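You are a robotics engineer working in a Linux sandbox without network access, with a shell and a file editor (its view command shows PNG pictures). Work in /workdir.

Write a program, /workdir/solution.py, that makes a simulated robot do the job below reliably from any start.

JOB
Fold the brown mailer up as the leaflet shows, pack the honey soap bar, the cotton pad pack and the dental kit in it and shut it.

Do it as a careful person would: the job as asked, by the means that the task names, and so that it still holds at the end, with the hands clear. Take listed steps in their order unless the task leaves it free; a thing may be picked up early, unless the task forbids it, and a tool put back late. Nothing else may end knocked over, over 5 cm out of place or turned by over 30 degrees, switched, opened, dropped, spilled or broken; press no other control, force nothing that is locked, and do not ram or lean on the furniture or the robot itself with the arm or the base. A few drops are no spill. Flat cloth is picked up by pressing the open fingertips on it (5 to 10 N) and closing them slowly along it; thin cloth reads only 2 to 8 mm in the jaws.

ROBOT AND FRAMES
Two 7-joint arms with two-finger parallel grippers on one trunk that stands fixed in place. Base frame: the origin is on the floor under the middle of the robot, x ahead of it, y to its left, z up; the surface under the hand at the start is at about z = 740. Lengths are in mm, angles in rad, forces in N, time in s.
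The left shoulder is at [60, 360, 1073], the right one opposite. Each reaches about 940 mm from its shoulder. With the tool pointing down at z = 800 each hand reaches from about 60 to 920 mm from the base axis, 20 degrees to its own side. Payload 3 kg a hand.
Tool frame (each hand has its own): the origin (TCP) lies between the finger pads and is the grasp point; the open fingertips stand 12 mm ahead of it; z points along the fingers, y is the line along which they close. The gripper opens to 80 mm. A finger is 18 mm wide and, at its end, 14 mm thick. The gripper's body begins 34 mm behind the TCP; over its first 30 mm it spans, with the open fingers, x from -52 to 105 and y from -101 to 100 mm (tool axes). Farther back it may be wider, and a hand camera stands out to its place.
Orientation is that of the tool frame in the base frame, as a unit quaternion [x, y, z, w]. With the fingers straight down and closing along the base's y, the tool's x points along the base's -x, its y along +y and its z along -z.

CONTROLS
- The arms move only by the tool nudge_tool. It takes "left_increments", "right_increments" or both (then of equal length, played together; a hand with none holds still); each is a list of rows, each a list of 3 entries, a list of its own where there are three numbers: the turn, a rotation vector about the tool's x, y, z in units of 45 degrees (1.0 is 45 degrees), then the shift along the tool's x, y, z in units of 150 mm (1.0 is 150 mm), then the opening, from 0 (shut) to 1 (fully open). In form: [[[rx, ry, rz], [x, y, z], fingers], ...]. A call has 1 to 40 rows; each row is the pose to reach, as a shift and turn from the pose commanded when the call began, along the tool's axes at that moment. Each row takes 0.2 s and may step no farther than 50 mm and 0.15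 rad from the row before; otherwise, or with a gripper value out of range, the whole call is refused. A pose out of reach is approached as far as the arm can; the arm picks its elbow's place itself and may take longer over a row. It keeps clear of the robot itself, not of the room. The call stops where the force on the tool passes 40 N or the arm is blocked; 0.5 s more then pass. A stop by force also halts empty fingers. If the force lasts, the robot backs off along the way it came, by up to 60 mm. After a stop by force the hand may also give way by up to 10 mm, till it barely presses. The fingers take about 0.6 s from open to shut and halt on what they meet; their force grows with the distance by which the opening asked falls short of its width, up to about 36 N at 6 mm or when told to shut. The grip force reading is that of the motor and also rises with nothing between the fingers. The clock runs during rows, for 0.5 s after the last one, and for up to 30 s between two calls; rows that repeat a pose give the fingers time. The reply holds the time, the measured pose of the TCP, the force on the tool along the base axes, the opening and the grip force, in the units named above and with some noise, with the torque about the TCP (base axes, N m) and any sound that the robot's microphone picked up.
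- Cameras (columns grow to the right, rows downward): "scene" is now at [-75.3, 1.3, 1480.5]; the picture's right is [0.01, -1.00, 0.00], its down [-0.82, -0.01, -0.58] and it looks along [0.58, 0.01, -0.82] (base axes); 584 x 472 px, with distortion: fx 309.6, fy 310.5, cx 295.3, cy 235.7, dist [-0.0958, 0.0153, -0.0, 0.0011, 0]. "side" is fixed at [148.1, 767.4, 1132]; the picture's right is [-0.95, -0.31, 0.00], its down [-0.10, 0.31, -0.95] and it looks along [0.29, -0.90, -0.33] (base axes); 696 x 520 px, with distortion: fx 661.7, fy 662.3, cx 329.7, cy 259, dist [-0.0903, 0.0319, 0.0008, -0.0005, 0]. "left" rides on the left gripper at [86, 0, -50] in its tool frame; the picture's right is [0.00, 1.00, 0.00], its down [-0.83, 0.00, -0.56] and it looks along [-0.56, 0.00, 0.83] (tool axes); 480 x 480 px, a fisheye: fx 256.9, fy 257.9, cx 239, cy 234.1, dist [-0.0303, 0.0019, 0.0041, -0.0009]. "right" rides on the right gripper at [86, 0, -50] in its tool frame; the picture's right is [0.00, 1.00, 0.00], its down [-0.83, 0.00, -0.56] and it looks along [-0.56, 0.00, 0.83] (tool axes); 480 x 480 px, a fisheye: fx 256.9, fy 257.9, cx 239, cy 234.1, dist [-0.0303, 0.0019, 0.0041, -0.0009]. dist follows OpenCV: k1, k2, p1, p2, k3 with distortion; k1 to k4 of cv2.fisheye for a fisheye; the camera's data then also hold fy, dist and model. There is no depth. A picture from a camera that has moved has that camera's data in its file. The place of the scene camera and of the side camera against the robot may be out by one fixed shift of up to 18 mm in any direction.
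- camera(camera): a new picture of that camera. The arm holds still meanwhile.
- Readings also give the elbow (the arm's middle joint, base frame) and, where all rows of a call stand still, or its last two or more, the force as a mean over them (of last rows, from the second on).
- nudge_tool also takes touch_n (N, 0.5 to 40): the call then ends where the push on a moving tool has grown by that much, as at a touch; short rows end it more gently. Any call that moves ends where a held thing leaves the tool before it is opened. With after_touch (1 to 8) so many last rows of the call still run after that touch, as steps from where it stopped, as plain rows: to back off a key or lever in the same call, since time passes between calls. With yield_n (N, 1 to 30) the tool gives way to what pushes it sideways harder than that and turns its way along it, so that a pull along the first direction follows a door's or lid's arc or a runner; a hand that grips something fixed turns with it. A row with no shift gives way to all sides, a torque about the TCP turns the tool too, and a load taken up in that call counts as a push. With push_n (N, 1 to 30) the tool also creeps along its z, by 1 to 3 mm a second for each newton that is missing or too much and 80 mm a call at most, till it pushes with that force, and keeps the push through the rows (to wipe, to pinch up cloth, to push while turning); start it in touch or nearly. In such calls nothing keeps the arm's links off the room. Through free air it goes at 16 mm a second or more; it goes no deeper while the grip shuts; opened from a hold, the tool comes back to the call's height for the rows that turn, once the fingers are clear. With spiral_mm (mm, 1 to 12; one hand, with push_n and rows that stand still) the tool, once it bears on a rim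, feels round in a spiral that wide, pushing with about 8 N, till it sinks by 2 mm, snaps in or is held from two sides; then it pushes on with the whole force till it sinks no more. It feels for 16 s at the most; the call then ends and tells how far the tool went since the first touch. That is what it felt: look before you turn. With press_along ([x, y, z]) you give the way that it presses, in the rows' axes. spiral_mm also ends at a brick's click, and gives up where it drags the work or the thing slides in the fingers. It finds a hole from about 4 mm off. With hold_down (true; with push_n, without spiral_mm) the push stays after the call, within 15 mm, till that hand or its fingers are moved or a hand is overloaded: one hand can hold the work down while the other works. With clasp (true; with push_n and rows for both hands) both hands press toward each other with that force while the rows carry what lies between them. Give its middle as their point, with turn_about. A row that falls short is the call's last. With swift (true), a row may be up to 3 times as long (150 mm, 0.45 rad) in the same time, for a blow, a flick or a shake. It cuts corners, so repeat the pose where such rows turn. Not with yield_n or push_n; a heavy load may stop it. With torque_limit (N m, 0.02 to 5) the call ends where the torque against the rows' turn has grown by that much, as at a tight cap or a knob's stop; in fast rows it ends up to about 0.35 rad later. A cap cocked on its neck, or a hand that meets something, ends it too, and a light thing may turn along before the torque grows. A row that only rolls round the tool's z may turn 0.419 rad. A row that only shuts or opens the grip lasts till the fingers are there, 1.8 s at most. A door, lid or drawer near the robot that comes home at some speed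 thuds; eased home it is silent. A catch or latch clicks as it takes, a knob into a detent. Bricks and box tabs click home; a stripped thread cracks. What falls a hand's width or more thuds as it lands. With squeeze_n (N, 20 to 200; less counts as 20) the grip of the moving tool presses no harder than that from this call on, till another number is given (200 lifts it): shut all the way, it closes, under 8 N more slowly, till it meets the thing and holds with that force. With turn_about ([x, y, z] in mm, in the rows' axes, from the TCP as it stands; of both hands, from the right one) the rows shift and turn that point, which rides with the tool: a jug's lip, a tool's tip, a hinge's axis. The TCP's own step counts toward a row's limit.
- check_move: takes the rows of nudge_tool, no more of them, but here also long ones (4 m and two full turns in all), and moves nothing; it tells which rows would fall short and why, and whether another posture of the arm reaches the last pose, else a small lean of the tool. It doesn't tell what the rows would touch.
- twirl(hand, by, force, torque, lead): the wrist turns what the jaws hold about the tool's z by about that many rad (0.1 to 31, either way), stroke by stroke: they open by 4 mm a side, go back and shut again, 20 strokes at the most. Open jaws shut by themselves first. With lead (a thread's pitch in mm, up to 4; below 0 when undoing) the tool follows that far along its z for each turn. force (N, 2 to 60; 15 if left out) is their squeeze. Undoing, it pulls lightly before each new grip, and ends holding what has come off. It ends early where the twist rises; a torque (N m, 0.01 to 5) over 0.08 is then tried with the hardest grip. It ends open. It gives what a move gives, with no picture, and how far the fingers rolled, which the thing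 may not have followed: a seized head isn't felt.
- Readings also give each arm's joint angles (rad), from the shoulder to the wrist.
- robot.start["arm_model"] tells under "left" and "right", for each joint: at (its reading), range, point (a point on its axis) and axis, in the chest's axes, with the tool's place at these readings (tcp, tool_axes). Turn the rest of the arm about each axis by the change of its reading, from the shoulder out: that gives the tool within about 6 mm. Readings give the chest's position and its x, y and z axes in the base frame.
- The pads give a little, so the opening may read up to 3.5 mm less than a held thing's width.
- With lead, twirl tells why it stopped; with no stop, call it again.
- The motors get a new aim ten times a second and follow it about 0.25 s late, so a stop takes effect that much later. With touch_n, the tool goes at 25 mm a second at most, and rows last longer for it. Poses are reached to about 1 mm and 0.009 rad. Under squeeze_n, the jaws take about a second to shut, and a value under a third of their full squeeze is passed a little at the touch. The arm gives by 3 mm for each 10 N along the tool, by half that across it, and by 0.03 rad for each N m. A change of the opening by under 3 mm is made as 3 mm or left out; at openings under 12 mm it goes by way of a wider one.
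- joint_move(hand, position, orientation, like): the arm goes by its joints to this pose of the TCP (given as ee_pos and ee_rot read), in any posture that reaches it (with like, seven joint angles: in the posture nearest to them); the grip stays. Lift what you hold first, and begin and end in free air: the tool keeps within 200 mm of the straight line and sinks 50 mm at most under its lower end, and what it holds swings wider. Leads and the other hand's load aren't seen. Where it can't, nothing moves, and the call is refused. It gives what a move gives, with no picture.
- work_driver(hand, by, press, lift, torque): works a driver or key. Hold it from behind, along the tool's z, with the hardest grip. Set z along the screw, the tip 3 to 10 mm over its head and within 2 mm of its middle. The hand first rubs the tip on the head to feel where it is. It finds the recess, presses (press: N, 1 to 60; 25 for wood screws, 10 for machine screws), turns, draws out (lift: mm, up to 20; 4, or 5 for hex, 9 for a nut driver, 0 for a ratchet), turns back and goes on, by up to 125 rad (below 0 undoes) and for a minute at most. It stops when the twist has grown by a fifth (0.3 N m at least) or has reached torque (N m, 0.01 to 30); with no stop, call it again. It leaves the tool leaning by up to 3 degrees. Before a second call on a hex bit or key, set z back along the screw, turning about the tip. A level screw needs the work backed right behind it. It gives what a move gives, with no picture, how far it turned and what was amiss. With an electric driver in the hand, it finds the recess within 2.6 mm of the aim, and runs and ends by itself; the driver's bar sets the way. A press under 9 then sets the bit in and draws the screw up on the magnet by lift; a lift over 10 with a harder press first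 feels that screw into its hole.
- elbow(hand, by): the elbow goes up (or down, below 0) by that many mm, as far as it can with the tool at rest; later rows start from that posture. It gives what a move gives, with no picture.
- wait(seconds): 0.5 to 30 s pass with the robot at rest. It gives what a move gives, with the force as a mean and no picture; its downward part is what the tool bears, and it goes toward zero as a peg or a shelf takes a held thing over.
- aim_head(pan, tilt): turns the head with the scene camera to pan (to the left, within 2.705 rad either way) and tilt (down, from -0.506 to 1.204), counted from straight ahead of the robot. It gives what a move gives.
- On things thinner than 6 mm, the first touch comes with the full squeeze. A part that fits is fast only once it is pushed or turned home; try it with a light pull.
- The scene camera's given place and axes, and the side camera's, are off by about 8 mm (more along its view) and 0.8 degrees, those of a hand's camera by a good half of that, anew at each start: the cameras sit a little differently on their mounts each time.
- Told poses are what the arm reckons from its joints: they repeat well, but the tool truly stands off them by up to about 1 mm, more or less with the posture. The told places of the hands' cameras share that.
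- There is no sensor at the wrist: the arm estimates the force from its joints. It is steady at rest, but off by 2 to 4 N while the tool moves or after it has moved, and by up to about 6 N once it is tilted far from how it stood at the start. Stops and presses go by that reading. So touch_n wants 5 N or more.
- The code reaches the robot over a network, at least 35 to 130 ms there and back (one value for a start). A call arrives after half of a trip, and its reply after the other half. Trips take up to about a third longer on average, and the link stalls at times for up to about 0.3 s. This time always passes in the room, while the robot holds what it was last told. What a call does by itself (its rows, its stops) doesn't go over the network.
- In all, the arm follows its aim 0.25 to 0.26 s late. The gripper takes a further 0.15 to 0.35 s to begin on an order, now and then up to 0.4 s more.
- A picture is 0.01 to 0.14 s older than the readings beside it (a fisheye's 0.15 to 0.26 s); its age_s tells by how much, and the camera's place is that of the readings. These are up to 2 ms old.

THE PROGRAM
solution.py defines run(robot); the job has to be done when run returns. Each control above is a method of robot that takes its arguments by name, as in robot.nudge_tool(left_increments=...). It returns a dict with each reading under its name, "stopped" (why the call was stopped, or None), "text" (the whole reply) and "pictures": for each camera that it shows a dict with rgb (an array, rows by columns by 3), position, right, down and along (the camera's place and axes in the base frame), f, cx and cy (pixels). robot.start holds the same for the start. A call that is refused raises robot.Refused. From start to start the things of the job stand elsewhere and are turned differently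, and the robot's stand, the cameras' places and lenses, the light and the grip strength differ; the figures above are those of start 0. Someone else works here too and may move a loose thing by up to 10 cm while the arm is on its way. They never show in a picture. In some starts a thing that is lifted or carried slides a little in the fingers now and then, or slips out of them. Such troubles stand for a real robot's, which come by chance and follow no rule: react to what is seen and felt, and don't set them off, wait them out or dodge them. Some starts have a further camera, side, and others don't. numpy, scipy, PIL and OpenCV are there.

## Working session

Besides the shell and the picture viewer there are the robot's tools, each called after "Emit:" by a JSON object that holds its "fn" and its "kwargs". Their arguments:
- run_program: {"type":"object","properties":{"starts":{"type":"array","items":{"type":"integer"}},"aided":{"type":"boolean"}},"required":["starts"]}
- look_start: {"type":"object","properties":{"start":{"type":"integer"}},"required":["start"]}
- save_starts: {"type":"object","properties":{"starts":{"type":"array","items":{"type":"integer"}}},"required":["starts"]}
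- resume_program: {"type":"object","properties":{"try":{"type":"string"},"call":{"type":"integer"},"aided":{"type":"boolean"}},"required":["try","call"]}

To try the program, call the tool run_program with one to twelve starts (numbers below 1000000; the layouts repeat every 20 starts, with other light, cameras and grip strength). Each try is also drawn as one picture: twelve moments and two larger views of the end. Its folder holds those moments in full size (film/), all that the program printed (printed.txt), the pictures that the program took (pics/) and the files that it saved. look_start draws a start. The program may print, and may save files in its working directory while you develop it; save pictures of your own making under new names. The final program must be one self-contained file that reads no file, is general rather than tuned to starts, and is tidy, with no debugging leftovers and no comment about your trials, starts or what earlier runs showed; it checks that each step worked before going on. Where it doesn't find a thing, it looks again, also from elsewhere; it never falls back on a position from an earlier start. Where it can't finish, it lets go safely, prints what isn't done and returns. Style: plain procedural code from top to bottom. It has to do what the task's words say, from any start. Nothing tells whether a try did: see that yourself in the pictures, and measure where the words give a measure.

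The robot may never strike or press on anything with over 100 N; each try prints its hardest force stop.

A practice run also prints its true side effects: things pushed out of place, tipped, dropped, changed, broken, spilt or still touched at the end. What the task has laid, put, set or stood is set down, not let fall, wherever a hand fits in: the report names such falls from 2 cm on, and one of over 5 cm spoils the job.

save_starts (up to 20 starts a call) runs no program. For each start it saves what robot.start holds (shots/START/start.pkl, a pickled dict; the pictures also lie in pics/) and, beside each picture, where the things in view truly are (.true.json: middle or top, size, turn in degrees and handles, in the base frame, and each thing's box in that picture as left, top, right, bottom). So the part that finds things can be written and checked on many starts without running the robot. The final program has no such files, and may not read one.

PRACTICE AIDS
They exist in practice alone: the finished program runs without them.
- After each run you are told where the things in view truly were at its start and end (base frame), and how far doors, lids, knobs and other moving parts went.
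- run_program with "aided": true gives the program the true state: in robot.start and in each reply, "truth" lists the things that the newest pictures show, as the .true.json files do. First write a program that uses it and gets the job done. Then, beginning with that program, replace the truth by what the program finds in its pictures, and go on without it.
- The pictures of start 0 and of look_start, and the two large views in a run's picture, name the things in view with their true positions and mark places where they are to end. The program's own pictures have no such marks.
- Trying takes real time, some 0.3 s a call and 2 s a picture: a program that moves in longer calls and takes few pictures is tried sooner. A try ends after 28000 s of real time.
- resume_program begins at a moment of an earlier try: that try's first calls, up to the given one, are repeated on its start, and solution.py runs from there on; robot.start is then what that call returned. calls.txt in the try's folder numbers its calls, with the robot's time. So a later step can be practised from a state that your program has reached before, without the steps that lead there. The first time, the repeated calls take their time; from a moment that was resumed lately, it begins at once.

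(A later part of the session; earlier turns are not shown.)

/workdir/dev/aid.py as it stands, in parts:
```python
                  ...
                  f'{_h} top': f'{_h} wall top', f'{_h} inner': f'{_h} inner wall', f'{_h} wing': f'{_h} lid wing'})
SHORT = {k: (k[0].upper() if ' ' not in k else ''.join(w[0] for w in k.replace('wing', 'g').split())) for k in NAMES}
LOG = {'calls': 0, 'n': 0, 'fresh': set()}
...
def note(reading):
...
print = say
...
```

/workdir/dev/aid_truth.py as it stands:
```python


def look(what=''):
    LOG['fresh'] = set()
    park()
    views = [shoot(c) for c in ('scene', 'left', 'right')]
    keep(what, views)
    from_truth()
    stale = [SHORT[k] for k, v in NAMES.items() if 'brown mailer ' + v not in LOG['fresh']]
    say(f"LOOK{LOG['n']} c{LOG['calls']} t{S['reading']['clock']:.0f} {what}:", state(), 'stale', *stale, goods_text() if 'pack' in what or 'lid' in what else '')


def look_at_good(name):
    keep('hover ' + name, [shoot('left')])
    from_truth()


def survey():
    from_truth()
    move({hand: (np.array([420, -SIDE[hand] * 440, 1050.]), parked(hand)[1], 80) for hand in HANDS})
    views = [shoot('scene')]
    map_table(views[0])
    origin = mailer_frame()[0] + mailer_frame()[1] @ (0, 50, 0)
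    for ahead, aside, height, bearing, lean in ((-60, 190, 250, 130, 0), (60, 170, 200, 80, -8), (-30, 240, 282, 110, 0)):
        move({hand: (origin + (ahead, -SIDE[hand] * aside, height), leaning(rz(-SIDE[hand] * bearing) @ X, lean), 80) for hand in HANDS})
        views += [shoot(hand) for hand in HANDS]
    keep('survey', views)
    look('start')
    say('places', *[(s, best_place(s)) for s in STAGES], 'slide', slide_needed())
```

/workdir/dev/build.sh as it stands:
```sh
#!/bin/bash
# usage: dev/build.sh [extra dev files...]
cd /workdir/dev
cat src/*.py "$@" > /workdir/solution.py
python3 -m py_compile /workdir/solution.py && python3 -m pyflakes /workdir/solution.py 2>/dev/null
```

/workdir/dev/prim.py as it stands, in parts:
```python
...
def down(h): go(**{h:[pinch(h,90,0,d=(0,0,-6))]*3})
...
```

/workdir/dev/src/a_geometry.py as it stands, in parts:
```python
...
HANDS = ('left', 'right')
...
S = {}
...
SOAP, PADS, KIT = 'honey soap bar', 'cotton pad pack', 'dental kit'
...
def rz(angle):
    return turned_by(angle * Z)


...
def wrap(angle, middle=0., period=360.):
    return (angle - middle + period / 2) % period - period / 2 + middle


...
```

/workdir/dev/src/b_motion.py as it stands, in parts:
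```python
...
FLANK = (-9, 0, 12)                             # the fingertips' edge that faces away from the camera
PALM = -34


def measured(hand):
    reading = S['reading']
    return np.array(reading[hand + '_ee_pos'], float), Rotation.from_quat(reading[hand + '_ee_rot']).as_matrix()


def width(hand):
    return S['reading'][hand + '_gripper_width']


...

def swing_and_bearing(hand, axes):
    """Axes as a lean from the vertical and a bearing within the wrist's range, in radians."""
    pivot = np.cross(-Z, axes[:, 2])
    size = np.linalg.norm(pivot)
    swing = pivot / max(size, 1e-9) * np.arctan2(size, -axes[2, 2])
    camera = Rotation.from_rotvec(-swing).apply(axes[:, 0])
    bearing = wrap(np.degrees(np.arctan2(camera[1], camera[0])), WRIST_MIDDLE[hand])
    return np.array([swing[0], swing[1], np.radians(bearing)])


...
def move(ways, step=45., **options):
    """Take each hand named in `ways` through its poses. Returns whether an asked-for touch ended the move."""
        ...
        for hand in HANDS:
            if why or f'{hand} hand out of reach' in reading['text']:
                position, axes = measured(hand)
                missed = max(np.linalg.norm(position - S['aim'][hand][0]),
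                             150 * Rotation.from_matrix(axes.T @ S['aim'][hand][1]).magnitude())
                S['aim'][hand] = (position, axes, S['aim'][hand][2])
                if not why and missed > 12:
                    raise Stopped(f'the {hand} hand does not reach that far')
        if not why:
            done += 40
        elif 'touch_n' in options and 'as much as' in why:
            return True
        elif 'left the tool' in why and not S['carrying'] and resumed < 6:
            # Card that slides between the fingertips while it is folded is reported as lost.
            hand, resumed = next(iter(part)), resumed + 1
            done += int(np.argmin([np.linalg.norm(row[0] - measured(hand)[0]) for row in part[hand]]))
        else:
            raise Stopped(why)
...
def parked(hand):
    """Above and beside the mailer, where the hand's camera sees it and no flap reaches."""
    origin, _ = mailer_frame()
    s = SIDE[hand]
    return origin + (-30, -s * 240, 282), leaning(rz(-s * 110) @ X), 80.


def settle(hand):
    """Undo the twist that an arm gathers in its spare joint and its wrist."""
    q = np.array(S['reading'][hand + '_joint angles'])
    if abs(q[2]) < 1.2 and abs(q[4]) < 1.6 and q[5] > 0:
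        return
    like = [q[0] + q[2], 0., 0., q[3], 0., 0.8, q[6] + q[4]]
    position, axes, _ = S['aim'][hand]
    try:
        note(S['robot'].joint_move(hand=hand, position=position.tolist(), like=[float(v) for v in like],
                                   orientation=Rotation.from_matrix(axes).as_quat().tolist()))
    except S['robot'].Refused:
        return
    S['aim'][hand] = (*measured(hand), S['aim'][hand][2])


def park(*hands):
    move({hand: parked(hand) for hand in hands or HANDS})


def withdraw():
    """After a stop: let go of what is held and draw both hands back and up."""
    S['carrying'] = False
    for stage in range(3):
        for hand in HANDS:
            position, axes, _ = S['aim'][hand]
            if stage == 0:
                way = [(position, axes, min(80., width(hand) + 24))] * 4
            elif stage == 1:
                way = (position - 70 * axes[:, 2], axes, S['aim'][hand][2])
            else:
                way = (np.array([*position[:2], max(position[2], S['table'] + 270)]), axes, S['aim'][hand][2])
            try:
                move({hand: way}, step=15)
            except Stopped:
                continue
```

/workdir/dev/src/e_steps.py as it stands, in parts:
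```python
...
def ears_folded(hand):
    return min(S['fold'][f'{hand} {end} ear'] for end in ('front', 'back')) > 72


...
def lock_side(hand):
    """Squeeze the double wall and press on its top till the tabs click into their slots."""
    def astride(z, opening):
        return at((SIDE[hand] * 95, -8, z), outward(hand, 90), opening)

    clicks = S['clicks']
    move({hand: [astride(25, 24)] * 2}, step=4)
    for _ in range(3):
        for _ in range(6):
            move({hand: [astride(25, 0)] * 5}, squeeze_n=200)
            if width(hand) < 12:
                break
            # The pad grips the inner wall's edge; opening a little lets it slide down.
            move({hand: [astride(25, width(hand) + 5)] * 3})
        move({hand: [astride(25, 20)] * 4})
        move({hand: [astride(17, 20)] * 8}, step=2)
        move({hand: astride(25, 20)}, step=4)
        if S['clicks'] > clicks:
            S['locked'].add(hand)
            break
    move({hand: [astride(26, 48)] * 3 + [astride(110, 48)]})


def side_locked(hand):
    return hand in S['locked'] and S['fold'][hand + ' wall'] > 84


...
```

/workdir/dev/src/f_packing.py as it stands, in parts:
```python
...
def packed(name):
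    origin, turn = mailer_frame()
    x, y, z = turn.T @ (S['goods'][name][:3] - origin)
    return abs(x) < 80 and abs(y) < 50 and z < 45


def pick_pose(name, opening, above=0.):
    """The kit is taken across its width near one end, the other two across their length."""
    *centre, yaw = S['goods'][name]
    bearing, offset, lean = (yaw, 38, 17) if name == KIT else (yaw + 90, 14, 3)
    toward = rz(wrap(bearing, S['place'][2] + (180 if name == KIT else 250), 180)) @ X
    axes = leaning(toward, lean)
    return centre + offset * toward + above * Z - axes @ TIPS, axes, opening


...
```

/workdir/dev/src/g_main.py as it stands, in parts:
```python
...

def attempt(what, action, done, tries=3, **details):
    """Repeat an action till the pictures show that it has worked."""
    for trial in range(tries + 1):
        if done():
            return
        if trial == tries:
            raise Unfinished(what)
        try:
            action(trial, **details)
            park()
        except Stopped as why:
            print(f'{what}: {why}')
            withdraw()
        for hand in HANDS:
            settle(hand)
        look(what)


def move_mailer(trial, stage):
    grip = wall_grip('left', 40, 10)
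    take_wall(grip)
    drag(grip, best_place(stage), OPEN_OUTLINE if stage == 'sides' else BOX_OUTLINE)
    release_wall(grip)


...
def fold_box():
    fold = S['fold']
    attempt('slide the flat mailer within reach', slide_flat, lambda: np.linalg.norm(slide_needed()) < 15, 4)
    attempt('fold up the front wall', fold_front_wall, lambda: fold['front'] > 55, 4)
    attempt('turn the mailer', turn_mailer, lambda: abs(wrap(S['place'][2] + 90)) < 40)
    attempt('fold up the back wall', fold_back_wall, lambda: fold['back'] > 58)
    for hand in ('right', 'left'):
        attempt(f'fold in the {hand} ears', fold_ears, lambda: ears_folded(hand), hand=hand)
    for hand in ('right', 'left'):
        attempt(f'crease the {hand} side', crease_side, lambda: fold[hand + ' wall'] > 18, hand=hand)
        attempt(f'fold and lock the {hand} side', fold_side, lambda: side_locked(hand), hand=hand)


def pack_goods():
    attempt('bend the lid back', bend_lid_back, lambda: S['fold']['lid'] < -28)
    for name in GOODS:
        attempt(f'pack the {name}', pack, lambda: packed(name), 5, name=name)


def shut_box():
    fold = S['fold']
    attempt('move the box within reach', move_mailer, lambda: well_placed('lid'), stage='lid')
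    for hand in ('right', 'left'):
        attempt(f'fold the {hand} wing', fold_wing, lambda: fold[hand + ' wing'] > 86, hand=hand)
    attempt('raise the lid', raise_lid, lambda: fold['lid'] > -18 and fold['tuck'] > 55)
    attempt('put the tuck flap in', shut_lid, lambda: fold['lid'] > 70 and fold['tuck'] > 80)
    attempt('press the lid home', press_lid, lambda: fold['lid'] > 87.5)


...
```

```bash
cd /workdir; python3 - <<'E'
p='dev/src/b_motion.py'; s=open(p).read()
a=s.index("        for hand in HANDS:\n            if why or f'{hand} hand out of reach'"); b=s.index("        if not why:\n            done += 40")
s=s[:a]+"""        missed = {hand: off_aim(hand) for hand in part}
        if not why and 'out of reach' in reading['text'] and max(missed.values()) > 12:
            why = 'a pose is out of reach'
        for hand in HANDS:
            if why or f'{hand} hand out of reach' in reading['text']:
                S['aim'][hand] = (*measured(hand), S['aim'][hand][2])
"""+s[b:]
s=s.replace("def swing_and_bearing(","""def off_aim(hand):
    (position, axes), aim = measured(hand), S['aim'][hand]
    return max(np.linalg.norm(position - aim[0]), 150 * Rotation.from_matrix(axes.T @ aim[1]).magnitude())


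def swing_and_bearing(""")
a=s.index("def settle(hand):"); b=s.index("def withdraw():")
s=s[:a]+'''def park(*hands):
    move({hand: parked(hand) for hand in hands or HANDS})


def settle(hand, elbow_out):
    """Park the hand with its arm in a known posture, which also undoes a flipped wrist."""
    like, joints = np.array(POSTURES[hand][elbow_out]), np.array(S['reading'][hand + '_joint angles'])
    position, axes, _ = parked(hand)
    if np.abs(joints - like)[[1, 4, 5]].max() < 0.55:
        return
    try:
        note(S['robot'].joint_move(hand=hand, position=position.tolist(), like=like.tolist(),
                                   orientation=Rotation.from_matrix(axes).as_quat().tolist()))
    except S['robot'].Refused:
        return
    S['aim'][hand] = (*measured(hand), S['aim'][hand][2])


'''+s[b:]
s=s.replace("PALM = -34\n","""PALM = -34

# Joint angles with the elbow up and with the elbow out. With it out, a hand can lean toward the robot
# without passing the pose in which forearm and hand are in line and the wrist flips.
POSTURES = {'left': ((0.6, 0., 0., 2.3, 0., 0.9, -0.45), (-0.8, 0.95, 1.7, 2.2, -0.95, 1.3, 0.2)),
            'right': ((0., -0.3, 0., 2.55, 0., 0.9, -1.3), (1.25, -1.1, -1.2, 2.45, -1., 1.45, -0.6))}
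""")
open(p,'w').write(s)

p='dev/src/e_steps.py'; s=open(p).read()
a=s.index("    for _ in range(3):\n        for _ in range(6):"); b=s.index("        if S['clicks'] > clicks:")
s=s[:a]+"""    for gap, depth in ((10.5, 16), (11.5, 14), (10.5, 13), (20, 15), (10., 13)):
        for _ in range(6):
            move({hand: [astride(25, 0)] * 5}, squeeze_n=200)
            if width(hand) < 12:
                break
            # The pad grips the inner wall's edge; opening a little lets it slide down.
            move({hand: [astride(25, width(hand) + 5)] * 3})
        move({hand: [astride(25, gap)] * 6})
        move({hand: [astride(depth, gap)] * 8}, step=2)
        move({hand: astride(25, gap)}, step=4)
"""+s[b:]
open(p,'w').write(s)

p='dev/src/f_packing.py'; s=open(p).read()
s=s.replace("toward = rz(wrap(bearing, S['place'][2] + (180 if name == KIT else 250), 180)) @ X","toward = rz(wrap(bearing, 45 if name == KIT else 130, 180)) @ X")
open(p,'w').write(s)

p='dev/src/g_main.py'; s=open(p).read()
s=s.replace("def attempt(what, action, done, tries=3, **details):","def attempt(what, action, done, elbows_out=(), tries=3, **details):")
s=s.replace("""        try:
            action(trial, **details)
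            park()
        except Stopped as why:
            print(f'{what}: {why}')
            withdraw()
        for hand in HANDS:
            settle(hand)
""","""        try:
            for hand in HANDS:
                settle(hand, hand in elbows_out)
            action(trial, **details)
            park()
        except Stopped as why:
            print(f'{what}: {why}')
            withdraw()
            for hand in HANDS:
                settle(hand, hand in elbows_out)
""")
s=s.replace("< 15, 4)","< 15, tries=4)").replace("> 55, 4)","> 55, tries=4)").replace("packed(name), 5, name","packed(name), ['right'], 5, name")
s=s.replace("fold['back'] > 58)","fold['back'] > 58, HANDS)").replace("ears_folded(hand), hand=","ears_folded(hand), HANDS, hand=").replace("> 18, hand=","> 18, HANDS, hand=").replace("side_locked(hand), hand=","side_locked(hand), HANDS, hand=")
s=s.replace("S['fold']['lid'] < -28)","S['fold']['lid'] < -28, HANDS)").replace("fold['tuck'] > 55)","fold['tuck'] > 55, ['right'])").replace("fold['tuck'] > 80)","fold['tuck'] > 80, ['right'])").replace("fold['lid'] > 87.5)","fold['lid'] > 87.5, ['right'])")
open(p,'w').write(s)
p='dev/aid.py'; s=open(p).read()
s=s.replace("k.replace('wing', 'g')","k.replace('wing', 'g').replace('wall', 'o')")
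open(p,'w').write(s)
E
cat > dev/sum.sh <<'E'
#!/bin/bash
# usage: sum.sh RUN  -> looks and trouble of each start
for d in /workdir/runs/$1_*/; do echo "=== $d"; grep -E '^##|!!' $d/log.txt | grep -v 'as much as\|changed by as m\|^## places\|start:' | sed -E 's/ stale( [a-zA-Z]{1,3})*( |$)/ /; s/q\[[^]]*\]//g; s/\(the readings are from.*//; s/ +/ /g; s/\[ /[/g; s/^## LOOK/L/; s/, 74[0-2]\]/]/' | python3 -c "
import sys,re
last={}
for l in sys.stdin:
    def f(m):
        k,v=m.group(1),int(m.group(2)); o=last.get(k); 
        if o is not None and abs(o-v)<3: return ''
        last[k]=v; return m.group(0)
    print(re.sub(r' ([a-zA-Z]{1,3})=(-?\d+)',f,l.rstrip())[:${2:-230}])
"; done
E
chmod +x dev/sum.sh; dev/build.sh aid.py aid_truth.py
```

```text
(no output)
```

Emit:
{"fn": "run_program", "kwargs": {"starts": [18,2,3,7], "aided": true}}

```text
start 18: the program ran to its end; ended at 826 s after 323 calls; force stops 0; side effects: none; picture: runs/065_start18/film.png
truly, at the start (base frame, mm): brown mailer middle [505.0, -161.0, 741.0], turned -86.0 degrees; honey soap bar middle [500.0, 195.0, 753.0], turned -99.0 degrees; brown mailer inside top [509.0, -160.0, 743.0], turned -86.0 degrees; cotton pad pack middle [578.0, 167.0, 752.0], turned -106.0 degrees; dental kit middle [648.0, 143.0, 752.0], turned -112.0 degrees; brown mailer right back ear middle [603.0, -274.0, 741.0], turned to 0.0 degrees (shut 90.0, open 0.0); brown mailer right outer wall middle [515.0, -291.0, 741.0], turned to -0.0 degrees (shut 90.0, open 0.0); brown mailer right wall top middle [518.0, -327.0, 741.0], turned to 0.0 degrees (shut 90.0, open 0.0); brown mailer back wall middle [595.0, -154.0, 741.0], turned to -0.0 degrees (shut 90.0, open 0.0); brown mailer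 right inner wall middle [520.0, -362.0, 741.0], turned to 0.0 degrees (shut 90.0, open 0.0); brown mailer right lid wing middle [692.0, -258.0, 741.0], turned to 0.0 degrees (shut 90.0, open 0.0); brown mailer right front ear middle [426.0, -288.0, 741.0], turned to -0.0 degrees (shut 90.0, open 0.0); welcome goods tray middle [571.0, 170.0, 744.0], turned -109.0 degrees; brown mailer lid middle [683.0, -147.0, 741.0], turned to -0.0 degrees (shut 90.0, open 0.0); brown mailer front wall middle [415.0, -168.0, 741.0], turned to 0.0 degrees (shut 90.0, open 0.0); brown mailer left back ear middle [584.0, -34.0, 741.0], turned to 0.0 degrees (shut 90.0, open 0.0)
truly, at the end (base frame, mm): brown mailer middle [423.0, -137.0, 741.0], turned -88.0 degrees; honey soap bar middle [454.0, -97.0, 752.0], turned -87.0 degrees; brown mailer inside top [427.0, -137.0, 743.0], turned -88.0 degrees; cotton pad pack middle [450.0, -173.0, 751.0], turned -89.0 degrees; dental kit middle [411.0, -135.0, 751.0], turned -89.0 degrees; brown mailer left lid wing middle [452.0, -50.0, 863.0], turned to 92.7 degrees (shut 90.0, open 0.0); brown mailer right lid wing middle [459.0, -222.0, 863.0], turned to 92.1 degrees (shut 90.0, open 0.0); brown mailer tuck flap middle [455.0, -136.0, 935.0], turned to 54.9 degrees (shut 90.0, open 0.0); brown mailer right wall top middle [427.0, -232.0, 807.0], turned to 83.3 degrees (shut 90.0, open 0.0); brown mailer left wall top middle [419.0, -42.0, 807.0], turned to 83.8 degrees (shut 90.0, open 0.0); brown mailer lid middle [479.0, -135.0, 862.0], turned to -0.4 degrees (shut 90.0, open 0.0); brown mailer right outer wall middle [427.0, -236.0, 774.0], turned to 89.6 degrees (shut 90.0, open 0.0); brown mailer left outer wall middle [419.0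, -39.0, 774.0], turned to 89.6 degrees (shut 90.0, open 0.0); brown mailer right front ear middle [395.0, -234.0, 772.0], turned to 89.5 degrees (shut 90.0, open 0.0); brown mailer right inner wall middle [427.0, -229.0, 775.0], turned to 96.0 degrees (shut 90.0, open 0.0); brown mailer left inner wall middle [420.0, -46.0, 775.0], turned to 95.5 degrees (shut 90.0, open 0.0)
truly, parts that move: brown mailer right back ear turns from 90 (shut) to 0 (open) degrees: 0 at the start, 0 to 146.3 on the way, 89.5 at the end; brown mailer right outer wall turns from 90 (shut) to 0 (open) degrees: -0 at the start, -4.2 to 90 on the way, 89.6 at the end; brown mailer right wall top turns from 90 (shut) to 0 (open) degrees: 0 at the start, 0 to 90.3 on the way, 83.3 at the end; brown mailer back wall turns from 90 (shut) to 0 (open) degrees: -0 at the start, -0 to 137.9 on the way, 90.7 at the end; brown mailer right inner wall turns from 90 (shut) to 0 (open) degrees: 0 at the start, 0 to 110.7 on the way, 96 at the end; brown mailer right lid wing turns from 90 (shut) to 0 (open) degrees: 0 at the start, 0 to 155.4 on the way, 92.1 at the end; brown mailer right front ear turns from 90 (shut) to 0 (open) degrees: -0 at the start, -0 to 159.6 on the way, 89.5 at the end; brown mailer lid turns from 90 (shut) to 0 (open) degrees: -0 at the start, -72.5 to 21.3 on the way, -0.4 at the end

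start 2: the program ran to its end; ended at 194 s after 102 calls; force stops 0; side effects: none; picture: runs/065_start2/film.png
truly, at the start (base frame, mm): brown mailer middle [403.0, -296.0, 741.0], turned -85.0 degrees; honey soap bar middle [514.0, 89.0, 753.0], turned 104.0 degrees; brown mailer inside top [407.0, -296.0, 743.0], turned -85.0 degrees; cotton pad pack middle [431.0, 82.0, 752.0], turned 98.0 degrees; dental kit middle [357.0, 77.0, 752.0], turned 92.0 degrees; welcome goods tray middle [439.0, 83.0, 744.0], turned 94.0 degrees; brown mailer right outer wall middle [415.0, -427.0, 741.0], turned to -0.0 degrees (shut 90.0, open 0.0); brown mailer right wall top middle [418.0, -463.0, 741.0], turned to 0.0 degrees (shut 90.0, open 0.0); brown mailer right back ear middle [502.0, -408.0, 741.0], turned to 0.0 degrees (shut 90.0, open 0.0); brown mailer right front ear middle [326.0, -425.0, 741.0], turned to -0.0 degrees (shut 90.0, open 0.0); brown mailer back wall middle [492.0, -288.0, 741.0], turned to -0.0 degrees (shut 90.0, open 0.0); brown mailer front wall middle [313.0, -305.0, 741.0], turned to 0.0 degrees (shut 90.0, open 0.0); brown mailer right inner wall middle [422.0, -498.0, 741.0], turned to 0.0 degrees (shut 90.0, open 0.0); brown mailer left inner wall middle [384.0, -95.0, 741.0], turned to 0.0 degrees (shut 90.0, open 0.0); brown mailer left wall top middle [387.0, -130.0, 741.0], turned to 0.0 degrees (shut 90.0, open 0.0); brown mailer right lid wing middle [591.0, -390.0, 741.0], turned to 0.0 degrees (shut 90.0, open 0.0)
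truly, at the end (base frame, mm): brown mailer middle [365.0, -302.0, 742.0], turned -83.0 degrees; honey soap bar middle [514.0, 89.0, 753.0], turned 104.0 degrees; brown mailer inside top [368.0, -302.0, 743.0], turned -83.0 degrees; cotton pad pack middle [431.0, 82.0, 752.0], turned 98.0 degrees; dental kit middle [357.0, 77.0, 752.0], turned 92.0 degrees; brown mailer left inner wall middle [338.0, -102.0, 742.0], turned to -0.0 degrees (shut 90.0, open 0.0); brown mailer right inner wall middle [391.0, -503.0, 742.0], turned to -0.0 degrees (shut 90.0, open 0.0); brown mailer left wall top middle [343.0, -137.0, 742.0], turned to -0.0 degrees (shut 90.0, open 0.0); brown mailer right wall top middle [386.0, -468.0, 742.0], turned to -0.0 degrees (shut 90.0, open 0.0); brown mailer right front ear middle [293.0, -433.0, 746.0], turned to 0.0 degrees (shut 90.0, open 0.0); brown mailer left outer wall middle [348.0, -172.0, 742.0], turned to 0.1 degrees (shut 90.0, open 0.0); brown mailer right outer wall middle [381.0, -432.0, 742.0], turned to 0.1 degrees (shut 90.0, open 0.0); brown mailer left front ear middle [261.0, -194.0, 746.0], turned to 0.0 degrees (shut 90.0, open 0.0); brown mailer left back ear middle [437.0, -171.0, 742.0], turned to 0.0 degrees (shut 90.0, open 0.0); welcome goods tray middle [439.0, 83.0, 744.0], turned 94.0 degrees; brown mailer right back ear middle [468.0, -410.0, 742.0], turned to 0.0 degrees (shut 90.0, open 0.0)
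truly, parts that move: brown mailer right outer wall turns from 90 (shut) to 0 (open) degrees: -0 at the start, -0 to 0.2 on the way, 0.1 at the end; brown mailer right wall top turns from 90 (shut) to 0 (open) degrees: 0 at the start, 0 to 0 on the way, -0 at the end; brown mailer right back ear turns from 90 (shut) to 0 (open) degrees: 0 at the start, 0 to 0 on the way, 0 at the end; brown mailer right front ear turns from 90 (shut) to 0 (open) degrees: -0 at the start, -0 to -0 on the way, 0 at the end; brown mailer back wall turns from 90 (shut) to 0 (open) degrees: -0 at the start, -0.5 to -0 on the way, -0.3 at the end; brown mailer front wall turns from 90 (shut) to 0 (open) degrees: 0 at the start, 0 to 52.4 on the way, 8.5 at the end; brown mailer right inner wall turns from 90 (shut) to 0 (open) degrees: 0 at the start, 0 to 0 on the way, -0 at the end; brown mailer left inner wall turns from 90 (shut) to 0 (open) degrees: 0 at the start, 0 to 0 on the way, -0 at the end

start 3: the program ran to its end; ended at 578 s after 239 calls; force stops 1, the hardest at 52 N; side effects: none; picture: runs/065_start3/film.png
truly, at the start (base frame, mm): brown mailer middle [557.0, -254.0, 741.0], turned -83.0 degrees; honey soap bar middle [725.0, 81.0, 753.0], turned 105.0 degrees; brown mailer inside top [561.0, -253.0, 743.0], turned -83.0 degrees; cotton pad pack middle [642.0, 73.0, 752.0], turned 99.0 degrees; dental kit middle [568.0, 66.0, 752.0], turned 93.0 degrees; welcome goods tray middle [650.0, 74.0, 744.0], turned 95.0 degrees; brown mailer front wall middle [468.0, -265.0, 741.0], turned to 0.0 degrees (shut 90.0, open 0.0); brown mailer left inner wall middle [532.0, -53.0, 741.0], turned to 0.0 degrees (shut 90.0, open 0.0); brown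 mailer right front ear middle [484.0, -384.0, 741.0], turned to -0.0 degrees (shut 90.0, open 0.0); brown mailer left front ear middle [454.0, -145.0, 741.0], turned to -0.0 degrees (shut 90.0, open 0.0); brown mailer left lid wing middle [721.0, -121.0, 741.0], turned to 0.0 degrees (shut 90.0, open 0.0); brown mailer left back ear middle [630.0, -123.0, 741.0], turned to 0.0 degrees (shut 90.0, open 0.0); brown mailer left wall top middle [537.0, -88.0, 741.0], turned to 0.0 degrees (shut 90.0, open 0.0); brown mailer right outer wall middle [573.0, -384.0, 741.0], turned to -0.0 degrees (shut 90.0, open 0.0); brown mailer left outer wall middle [541.0, -124.0, 741.0], turned to -0.0 degrees (shut 90.0, open 0.0); brown mailer right wall top middle [578.0, -419.0, 741.0], turned to 0.0 degrees (shut 90.0, open 0.0)
truly, at the end (base frame, mm): brown mailer middle [484.0, -210.0, 741.0], turned -75.0 degrees; honey soap bar middle [725.0, 81.0, 753.0], turned 106.0 degrees; brown mailer inside top [488.0, -209.0, 743.0], turned -75.0 degrees; cotton pad pack middle [643.0, 73.0, 752.0], turned 99.0 degrees; dental kit middle [569.0, 65.0, 752.0], turned 93.0 degrees; brown mailer left lid wing middle [554.0, -75.0, 854.0], turned to -1.1 degrees (shut 90.0, open 0.0); brown mailer tuck flap middle [618.0, -173.0, 930.0], turned to -0.0 degrees (shut 90.0, open 0.0); brown mailer right lid wing middle [585.0, -272.0, 864.0], turned to 89.2 degrees (shut 90.0, open 0.0); brown mailer right inner wall middle [523.0, -349.0, 792.0], turned to 67.6 degrees (shut 90.0, open 0.0); brown mailer right front ear middle [466.0, -314.0, 780.0], turned to 88.6 degrees (shut 90.0, open 0.0); brown mailer lid middle [583.0, -183.0, 854.0], turned to -7.7 degrees (shut 90.0, open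 0.0); brown mailer right wall top middle [528.0, -366.0, 764.0], turned to 41.5 degrees (shut 90.0, open 0.0); brown mailer left back ear middle [501.0, -108.0, 779.0], turned to 92.9 degrees (shut 90.0, open 0.0); brown mailer left inner wall middle [431.0, -15.0, 742.0], turned to 0.0 degrees (shut 90.0, open 0.0); brown mailer left front ear middle [415.0, -132.0, 780.0], turned to 93.4 degrees (shut 90.0, open 0.0); brown mailer right back ear middle [551.0, -289.0, 779.0], turned to 92.4 degrees (shut 90.0, open 0.0)
truly, parts that move: brown mailer front wall turns from 90 (shut) to 0 (open) degrees: 0 at the start, -37.6 to 117.8 on the way, 67.6 at the end; brown mailer left inner wall turns from 90 (shut) to 0 (open) degrees: 0 at the start, 0 to 0 on the way, 0 at the end; brown mailer right front ear turns from 90 (shut) to 0 (open) degrees: -0 at the start, -0 to 158.9 on the way, 88.6 at the end; brown mailer left front ear turns from 90 (shut) to 0 (open) degrees: -0 at the start, -0 to 160.8 on the way, 93.4 at the end; brown mailer left lid wing turns from 90 (shut) to 0 (open) degrees: 0 at the start, -1.2 to 0.5 on the way, -1.1 at the end; brown mailer left back ear turns from 90 (shut) to 0 (open) degrees: 0 at the start, -0.4 to 158.7 on the way, 92.9 at the end; brown mailer left wall top turns from 90 (shut) to 0 (open) degrees: 0 at the start, 0 to 0.1 on the way, 0 at the end; brown mailer right outer wall turns from 90 (shut) to 0 (open) degrees: -0 at the start, -4.2 to 90.3 on the way, 17.4 at the end

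start 7: the program ran to its end; ended at 559 s after 226 calls; force stops 2, the hardest at 50 N; side effects: wb tray was pushed out of place; picture: runs/065_start7/film.png
truly, at the start (base frame, mm): brown mailer middle [587.0, -199.0, 741.0], turned 142.0 degrees; honey soap bar middle [506.0, 230.0, 753.0], turned 171.0 degrees; brown mailer inside top [585.0, -202.0, 743.0], turned 142.0 degrees; cotton pad pack middle [479.0, 152.0, 752.0], turned 164.0 degrees; dental kit middle [455.0, 82.0, 752.0], turned 158.0 degrees; welcome goods tray middle [482.0, 159.0, 744.0], turned 161.0 degrees; brown mailer right back ear middle [437.0, -195.0, 741.0], turned to 0.0 degrees (shut 90.0, open 0.0); brown mailer back wall middle [531.0, -270.0, 741.0], turned to -0.0 degrees (shut 90.0, open 0.0); brown mailer right outer wall middle [484.0, -118.0, 741.0], turned to -0.0 degrees (shut 90.0, open 0.0); brown mailer right wall top middle [455.0, -96.0, 741.0], turned to 0.0 degrees (shut 90.0, open 0.0); brown mailer right lid wing middle [389.0, -271.0, 741.0], turned to 0.0 degrees (shut 90.0, open 0.0); brown mailer lid middle [477.0, -340.0, 741.0], turned to -0.0 degrees (shut 90.0, open 0.0); brown mailer right inner wall middle [428.0, -75.0, 741.0], turned to 0.0 degrees (shut 90.0, open 0.0); brown mailer right front ear middle [547.0, -55.0, 741.0], turned to -0.0 degrees (shut 90.0, open 0.0); brown mailer front wall middle [642.0, -128.0, 741.0], turned to 0.0 degrees (shut 90.0, open 0.0); brown mailer left back ear middle [627.0, -343.0, 741.0], turned to 0.0 degrees (shut 90.0, open 0.0)
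truly, at the end (base frame, mm): brown mailer middle [507.0, -43.0, 741.0], turned -88.0 degrees; honey soap bar middle [460.0, 390.0, 753.0], turned -173.0 degrees; brown mailer inside top [511.0, -42.0, 743.0], turned -88.0 degrees; cotton pad pack middle [454.0, 309.0, 752.0], turned 179.0 degrees; dental kit middle [449.0, 233.0, 752.0], turned 172.0 degrees; brown mailer tuck flap middle [619.0, -38.0, 940.0], turned to 0.0 degrees (shut 90.0, open 0.0); brown mailer left lid wing middle [593.0, 72.0, 858.0], turned to -1.3 degrees (shut 90.0, open 0.0); brown mailer lid middle [596.0, -39.0, 858.0], turned to -0.4 degrees (shut 90.0, open 0.0); brown mailer left front ear middle [456.0, 49.0, 781.0], turned to 93.7 degrees (shut 90.0, open 0.0); brown mailer left back ear middle [544.0, 52.0, 778.0], turned to 94.0 degrees (shut 90.0, open 0.0); brown mailer right inner wall middle [514.0, -227.0, 791.0], turned to 27.9 degrees (shut 90.0, open 0.0); brown mailer right lid wing middle [597.0, -150.0, 859.0], turned to 8.6 degrees (shut 90.0, open 0.0); brown mailer left wall top middle [501.0, 124.0, 742.0], turned to 0.2 degrees (shut 90.0, open 0.0); brown mailer left outer wall middle [502.0, 88.0, 742.0], turned to 0.0 degrees (shut 90.0, open 0.0); brown mailer left inner wall middle [499.0, 159.0, 742.0], turned to 0.4 degrees (shut 90.0, open 0.0); brown mailer front wall middle [436.0, -45.0, 771.0], turned to 64.9 degrees (shut 90.0, open 0.0)
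truly, parts that move: brown mailer right back ear turns from 90 (shut) to 0 (open) degrees: 0 at the start, 0 to 149 on the way, 86.6 at the end; brown mailer back wall turns from 90 (shut) to 0 (open) degrees: -0 at the start, -0 to 137.6 on the way, 75 at the end; brown mailer right outer wall turns from 90 (shut) to 0 (open) degrees: -0 at the start, -4.3 to 89.8 on the way, 18.3 at the end; brown mailer right wall top turns from 90 (shut) to 0 (open) degrees: 0 at the start, 0 to 24.2 on the way, 9.3 at the end; brown mailer right lid wing turns from 90 (shut) to 0 (open) degrees: 0 at the start, 0 to 22 on the way, 8.6 at the end; brown mailer lid turns from 90 (shut) to 0 (open) degrees: -0 at the start, -0.9 to 1.8 on the way, -0.4 at the end; brown mailer right inner wall turns from 90 (shut) to 0 (open) degrees: 0 at the start, -1 to 53.1 on the way, 27.9 at the end; brown mailer right front ear turns from 90 (shut) to 0 (open) degrees: -0 at the start, -0 to 160.3 on the way, 92.3 at the end
```

```bash
cd /workdir; dev/sum.sh 065
```

```text
=== /workdir/runs/065_start18/
L3 c37 t72 fold up the front wall: F=69 M[507, -161] y-85 t0
L4 c63 t157 fold up the back wall: B=65 M[491, -169] y-86 t0
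L5 c85 t224 fold in the right ears: rfe=93 rbe=86 rg=8 M[492, -167] y-85 t0
L6 c107 t290 fold in the left ears: lfe=94 lbe=93 M[494, -169] y-86 t0
L7 c119 t317 crease the right side: B=69 ro=29 M[495, -172] y-86 t0
142 t380 lock_side:767 fold_side:796 |r [94 -7 22] F[0 -7 24] w12 F=83 B=84 lfe=86 lbe=82 rfe=90 rbe=90 ro=90 rt=81 ri=98 M[497, -172] y-86 t0 !! heard: click, click
L8 c149 t388 fold and lock the right side: F=87 B=88 rt=84 M[497, -172] y-86 t0
L9 c161 t414 crease the left side: F=90 lbe=86 lo=30 M[497, -172] y-86 t0
172 t444 lock_side:758 fold_side:796 |l [-95 -8 26] F[2 1 -1] w21 lfe=90 lbe=90 lo=89 lt=90 li=74 M[498, -166] y-86 t1 !! stopped in row 3 (left hand): the held thing left the tool; the commanded pose is now the measured one
180 t460 lock_side:767 fold_side:796 |l [-94 -7 22] F[-2 -2 12] w11 lt=84 li=96 M[498, -172] y-86 t0 !! heard: click, click
L10 c187 t468 fold and lock the left side: M[498, -172] y-86 t0
L11 c205 t511 bend the lid back: L=-42 T=52 M[440, -140] y-86 t0 soap[-330 83 12]y-13t0 pad[-297 159 11]y-20t0 kit[-268 227 11]y-26t0
L13 c221 t543 pack the honey soap bar: M[440, -140] y-86 t0 soap[-35 33 11]y0t0 pad[-297 159 11]y-20t0 kit[-268 227 11]y-26t0
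L15 c236 t570 pack the cotton pad pack: M[440, -140] y-86 t0 soap[-40 33 11]y0t0 pad[36 34 10]y0t0 kit[-268 227 11]y-26t0
L17 c251 t596 pack the dental kit: M[438, -140] y-86 t0 soap[-40 33 11]y0t0 pad[36 34 10]y0t0 kit[-3 -12 10]y0t0
L18 c265 t636 fold the right wing: T=41 rg=92 M[436, -138] y-86 t0
L19 c278 t674 fold the left wing: lg=93 M[436, -139] y-86 t0
L20 c291 t722 raise the lid: B=91 T=55 M[432, -137] y-87 t0 soap[-39 32 11]y1t0 pad[36 26 10]y-1t0 kit[-2 -11 10]y-1t0
L21 c304 t770 raise the lid: M[427, -136] y-87 t0 soap[-39 33 11]y1t0 pad[37 26 10]y-1t0 kit[-2 -11 10]y-1t0
L22 c317 t818 raise the lid: M[423, -137] y-88 t0 soap[-39 32 11]y1t0 pad[37 26 10]y-1t0 kit[-2 -12 10]y-1t0
## Not done: raise the lid, and the steps after it.
=== /workdir/runs/065_start2/
28 t48 fold_front_wall:585 |l [1 -132 38] F[0 0 0] w0 |r [1 29 7] F[2 1 18] w71 F=22 M[404, -297] y-84 t0 !! left hand out of reach, approached as far as the arm can: row 3 (row 3: the arm would meet the robot's body; short by 7.0
## fold up the front wall: a pose is out of reach
33 t60 withdraw:308 |l [2 -142 219] F[0 0 0] w24 |r [1 60 61] F[0 -2 -1] w80 M[404, -297] y-84 t0 !! left hand out of reach, approached as far as the arm can: row 9 (row 9: the arm would meet the other arm; short by 12.0 mm and 0.
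L3 c40 t72 fold up the front wall: M[404, -297] y-84 t0
56 t108 fold_front_wall:585 |l [3 -128 32] F[0 -1 -1] w0 |r [0 28 7] F[-2 0 16] w71 F=8 M[364, -303] y-83 t0 !! left hand out of reach, approached as far as the arm can: row 3 (row 3: the arm would meet the robot's body; short by 
## fold up the front wall: a pose is out of reach
61 t120 withdraw:308 |l [3 -140 219] F[0 -1 0] w24 |r [0 60 61] F[1 -2 -2] w80 M[364, -303] y-83 t0 !! left hand out of reach, approached as far as the arm can: row 9 (row 9: the arm would meet the other arm; short by 11.0 mm and 
L4 c68 t132 fold up the front wall: M[364, -303] y-83 t0
71 t141 fold_front_wall:580 |l [0 -99 11] F[1 1 0] w0 M[364, -303] y-83 t0 !! left hand out of reach, approached as far as the arm can: row 2 (row 2: the arm would meet the robot's body; short by 10.0 mm and 0.0 rad)
## fold up the front wall: a pose is out of reach
L5 c82 t158 fold up the front wall: M[364, -303] y-83 t0
85 t168 fold_front_wall:580 |l [0 -99 12] F[0 -1 0] w0 M[365, -302] y-83 t0 !! left hand out of reach, approached as far as the arm can: row 2 (row 2: the arm would meet the robot's body; short by 11.0 mm and 0.0 rad)
## fold up the front wall: a pose is out of reach
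L6 c96 t184 fold up the front wall: M[365, -302] y-83 t0
## Not done: fold up the front wall, and the steps after it.
=== /workdir/runs/065_start3/
32 t66 fold_front_wall:588 |l [0 -143 144] F[-1 0 0] w0 |r [0 30 8] F[4 2 15] w71 F=68 M[560, -254] y-83 t0 !! left hand out of reach, approached as far as the arm can: row 11 (row 11: the arm would meet the other arm; short by 6.
## fold up the front wall: a pose is out of reach
35 t70 withdraw:308 |l [-1 -144 147] F[-1 0 0] w24 |r [0 30 8] F[4 -1 -1] w80 M[560, -254] y-83 t0 !! left hand out of reach, approached as far as the arm can: row 1 (row 1: the arm would meet the other arm; short by 11.0 mm and 0
37 t73 withdraw:308 |l [0 -144 158] F[-1 0 0] w24 |r [1 59 61] F[5 0 -2] w80 M[560, -254] y-83 t0 !! left hand out of reach, approached as far as the arm can: row 1 (row 1: the arm would meet the other arm; short by 3.0 mm and 0.0
L3 c44 t85 fold up the front wall: M[560, -254] y-83 t0
L4 c70 t171 fold up the back wall: B=63 M[501, -241] y-81 t0
L5 c92 t236 fold in the right ears: B=67 rfe=93 rbe=94 rg=7 M[501, -240] y-81 t0
L6 c114 t303 fold in the left ears: lfe=94 lbe=93 M[502, -242] y-81 t0
L7 c126 t332 crease the right side: ro=31 M[503, -242] y-81 t0
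138 t369 roll_side:748 fold_side:793 |l [-100 3 9] F[-3 -1 2] w4 |r [104 -5 61] F[0 2 2] w80 F=86 B=91 lbe=108 rfe=99 ro=90 rt=64 ri=8 rg=170 M[501, -222] y-82 t0 !! stopped in row 18 (right hand): the force on the tool passed its
## fold and lock the right side: stopped in row 18 (right hand): the force on the tool passed its limit at 52 N
L8 c149 t388 fold and lock the right side: F=69 B=72 L=-8 lbe=93 rfe=93 ro=49 rt=35 ri=2 rg=84 M[498, -208] y-84 t0
L9 c191 t478 fold and lock the right side: B=78 lfe=88 lbe=79 rfe=86 rbe=88 rt=41 ri=67 rg=90 M[499, -207] y-81 t0
L10 c233 t569 fold and lock the right side: B=72 lfe=93 lbe=93 rfe=89 rbe=92 ro=17 M[484, -210] y-75 t0
## Not done: fold and lock the right side, and the steps after it.
=== /workdir/runs/065_start7/
L3 c36 t69 fold up the front wall: F=71 M[587, -199] y142 t0
L4 c47 t94 turn the mailer: M[452, -228] y-86 t0
L5 c73 t179 fold up the back wall: F=67 B=64 M[511, -228] y-86 t0
L6 c95 t247 fold in the right ears: rfe=94 rbe=87 rg=7 M[511, -226] y-86 t0
L7 c117 t316 fold in the left ears: B=67 lfe=94 lbe=94 M[511, -227] y-86 t0
L8 c129 t344 crease the right side: ro=30 M[511, -227] y-86 t0
140 t378 roll_side:747 fold_side:793 |l [-98 0 5] F[-1 0 2] w0 |r [154 -7 95] F[1 0 1] w80 B=88 lbe=119 ro=61 rt=8 ri=7 rg=10 M[509, -184] y-86 t0 !! stopped in row 18 (left hand): the held thing left the tool; the commanded pose 
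142 t383 roll_side:748 fold_side:793 |l [-99 0 5] F[-1 -1 1] w0 |r [103 -5 72] F[0 1 1] w80 lbe=109 rbe=90 ro=90 rt=3 ri=2 M[511, -180] y-87 t0 !! stopped in row 16 (right hand): the force on the tool passed its limit at 50 N
## fold and lock the right side: stopped in row 16 (right hand): the force on the tool passed its limit at 50 N
L9 c153 t402 fold and lock the right side: B=78 lbe=94 rbe=87 ro=45 M[514, -179] y-87 t0
165 t435 roll_side:748 fold_side:793 |l [-97 0 5] F[0 -2 0] w0 |r [147 -7 95] F[0 0 -1] w80 B=87 lbe=118 ro=66 M[513, -129] y-87 t0 !! stopped in row 3 (left hand): the held thing left the tool; the commanded pose is now the measu
166 t438 roll_side:748 fold_side:793 |l [-97 0 5] F[-2 0 0] w0 |r [105 -6 73] F[2 0 4] w80 lbe=109 ro=85 M[515, -126] y-87 t0 !! stopped in row 15 (right hand): the force on the tool passed its limit at 45 N
## fold and lock the right side: stopped in row 15 (right hand): the force on the tool passed its limit at 45 N
L10 c176 t456 fold and lock the right side: B=78 lbe=94 ro=68 M[516, -127] y-88 t0
188 t491 roll_side:748 fold_side:793 |l [-98 0 5] F[-1 1 0] w0 |r [108 -9 39] F[2 1 1] w80 B=88 lbe=114 lg=-2 ro=28 M[515, -80] y-89 t0 !! stopped in row 19 (left hand): the held thing left the tool; the commanded pose is now the 
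193 t502 lock_side:758 fold_side:796 |r [95 -8 26] F[3 -1 2] w23 B=78 lbe=94 ro=12 rt=21 ri=22 M[513, -40] y-89 t0 !! stopped in row 3 (right hand): the held thing left the tool; the commanded pose is now the measured one
L11 c220 t550 fold and lock the right side: B=75 ro=18 rt=9 ri=28 M[507, -43] y-88 t0
## Not done: fold and lock the right side, and the steps after it.
```

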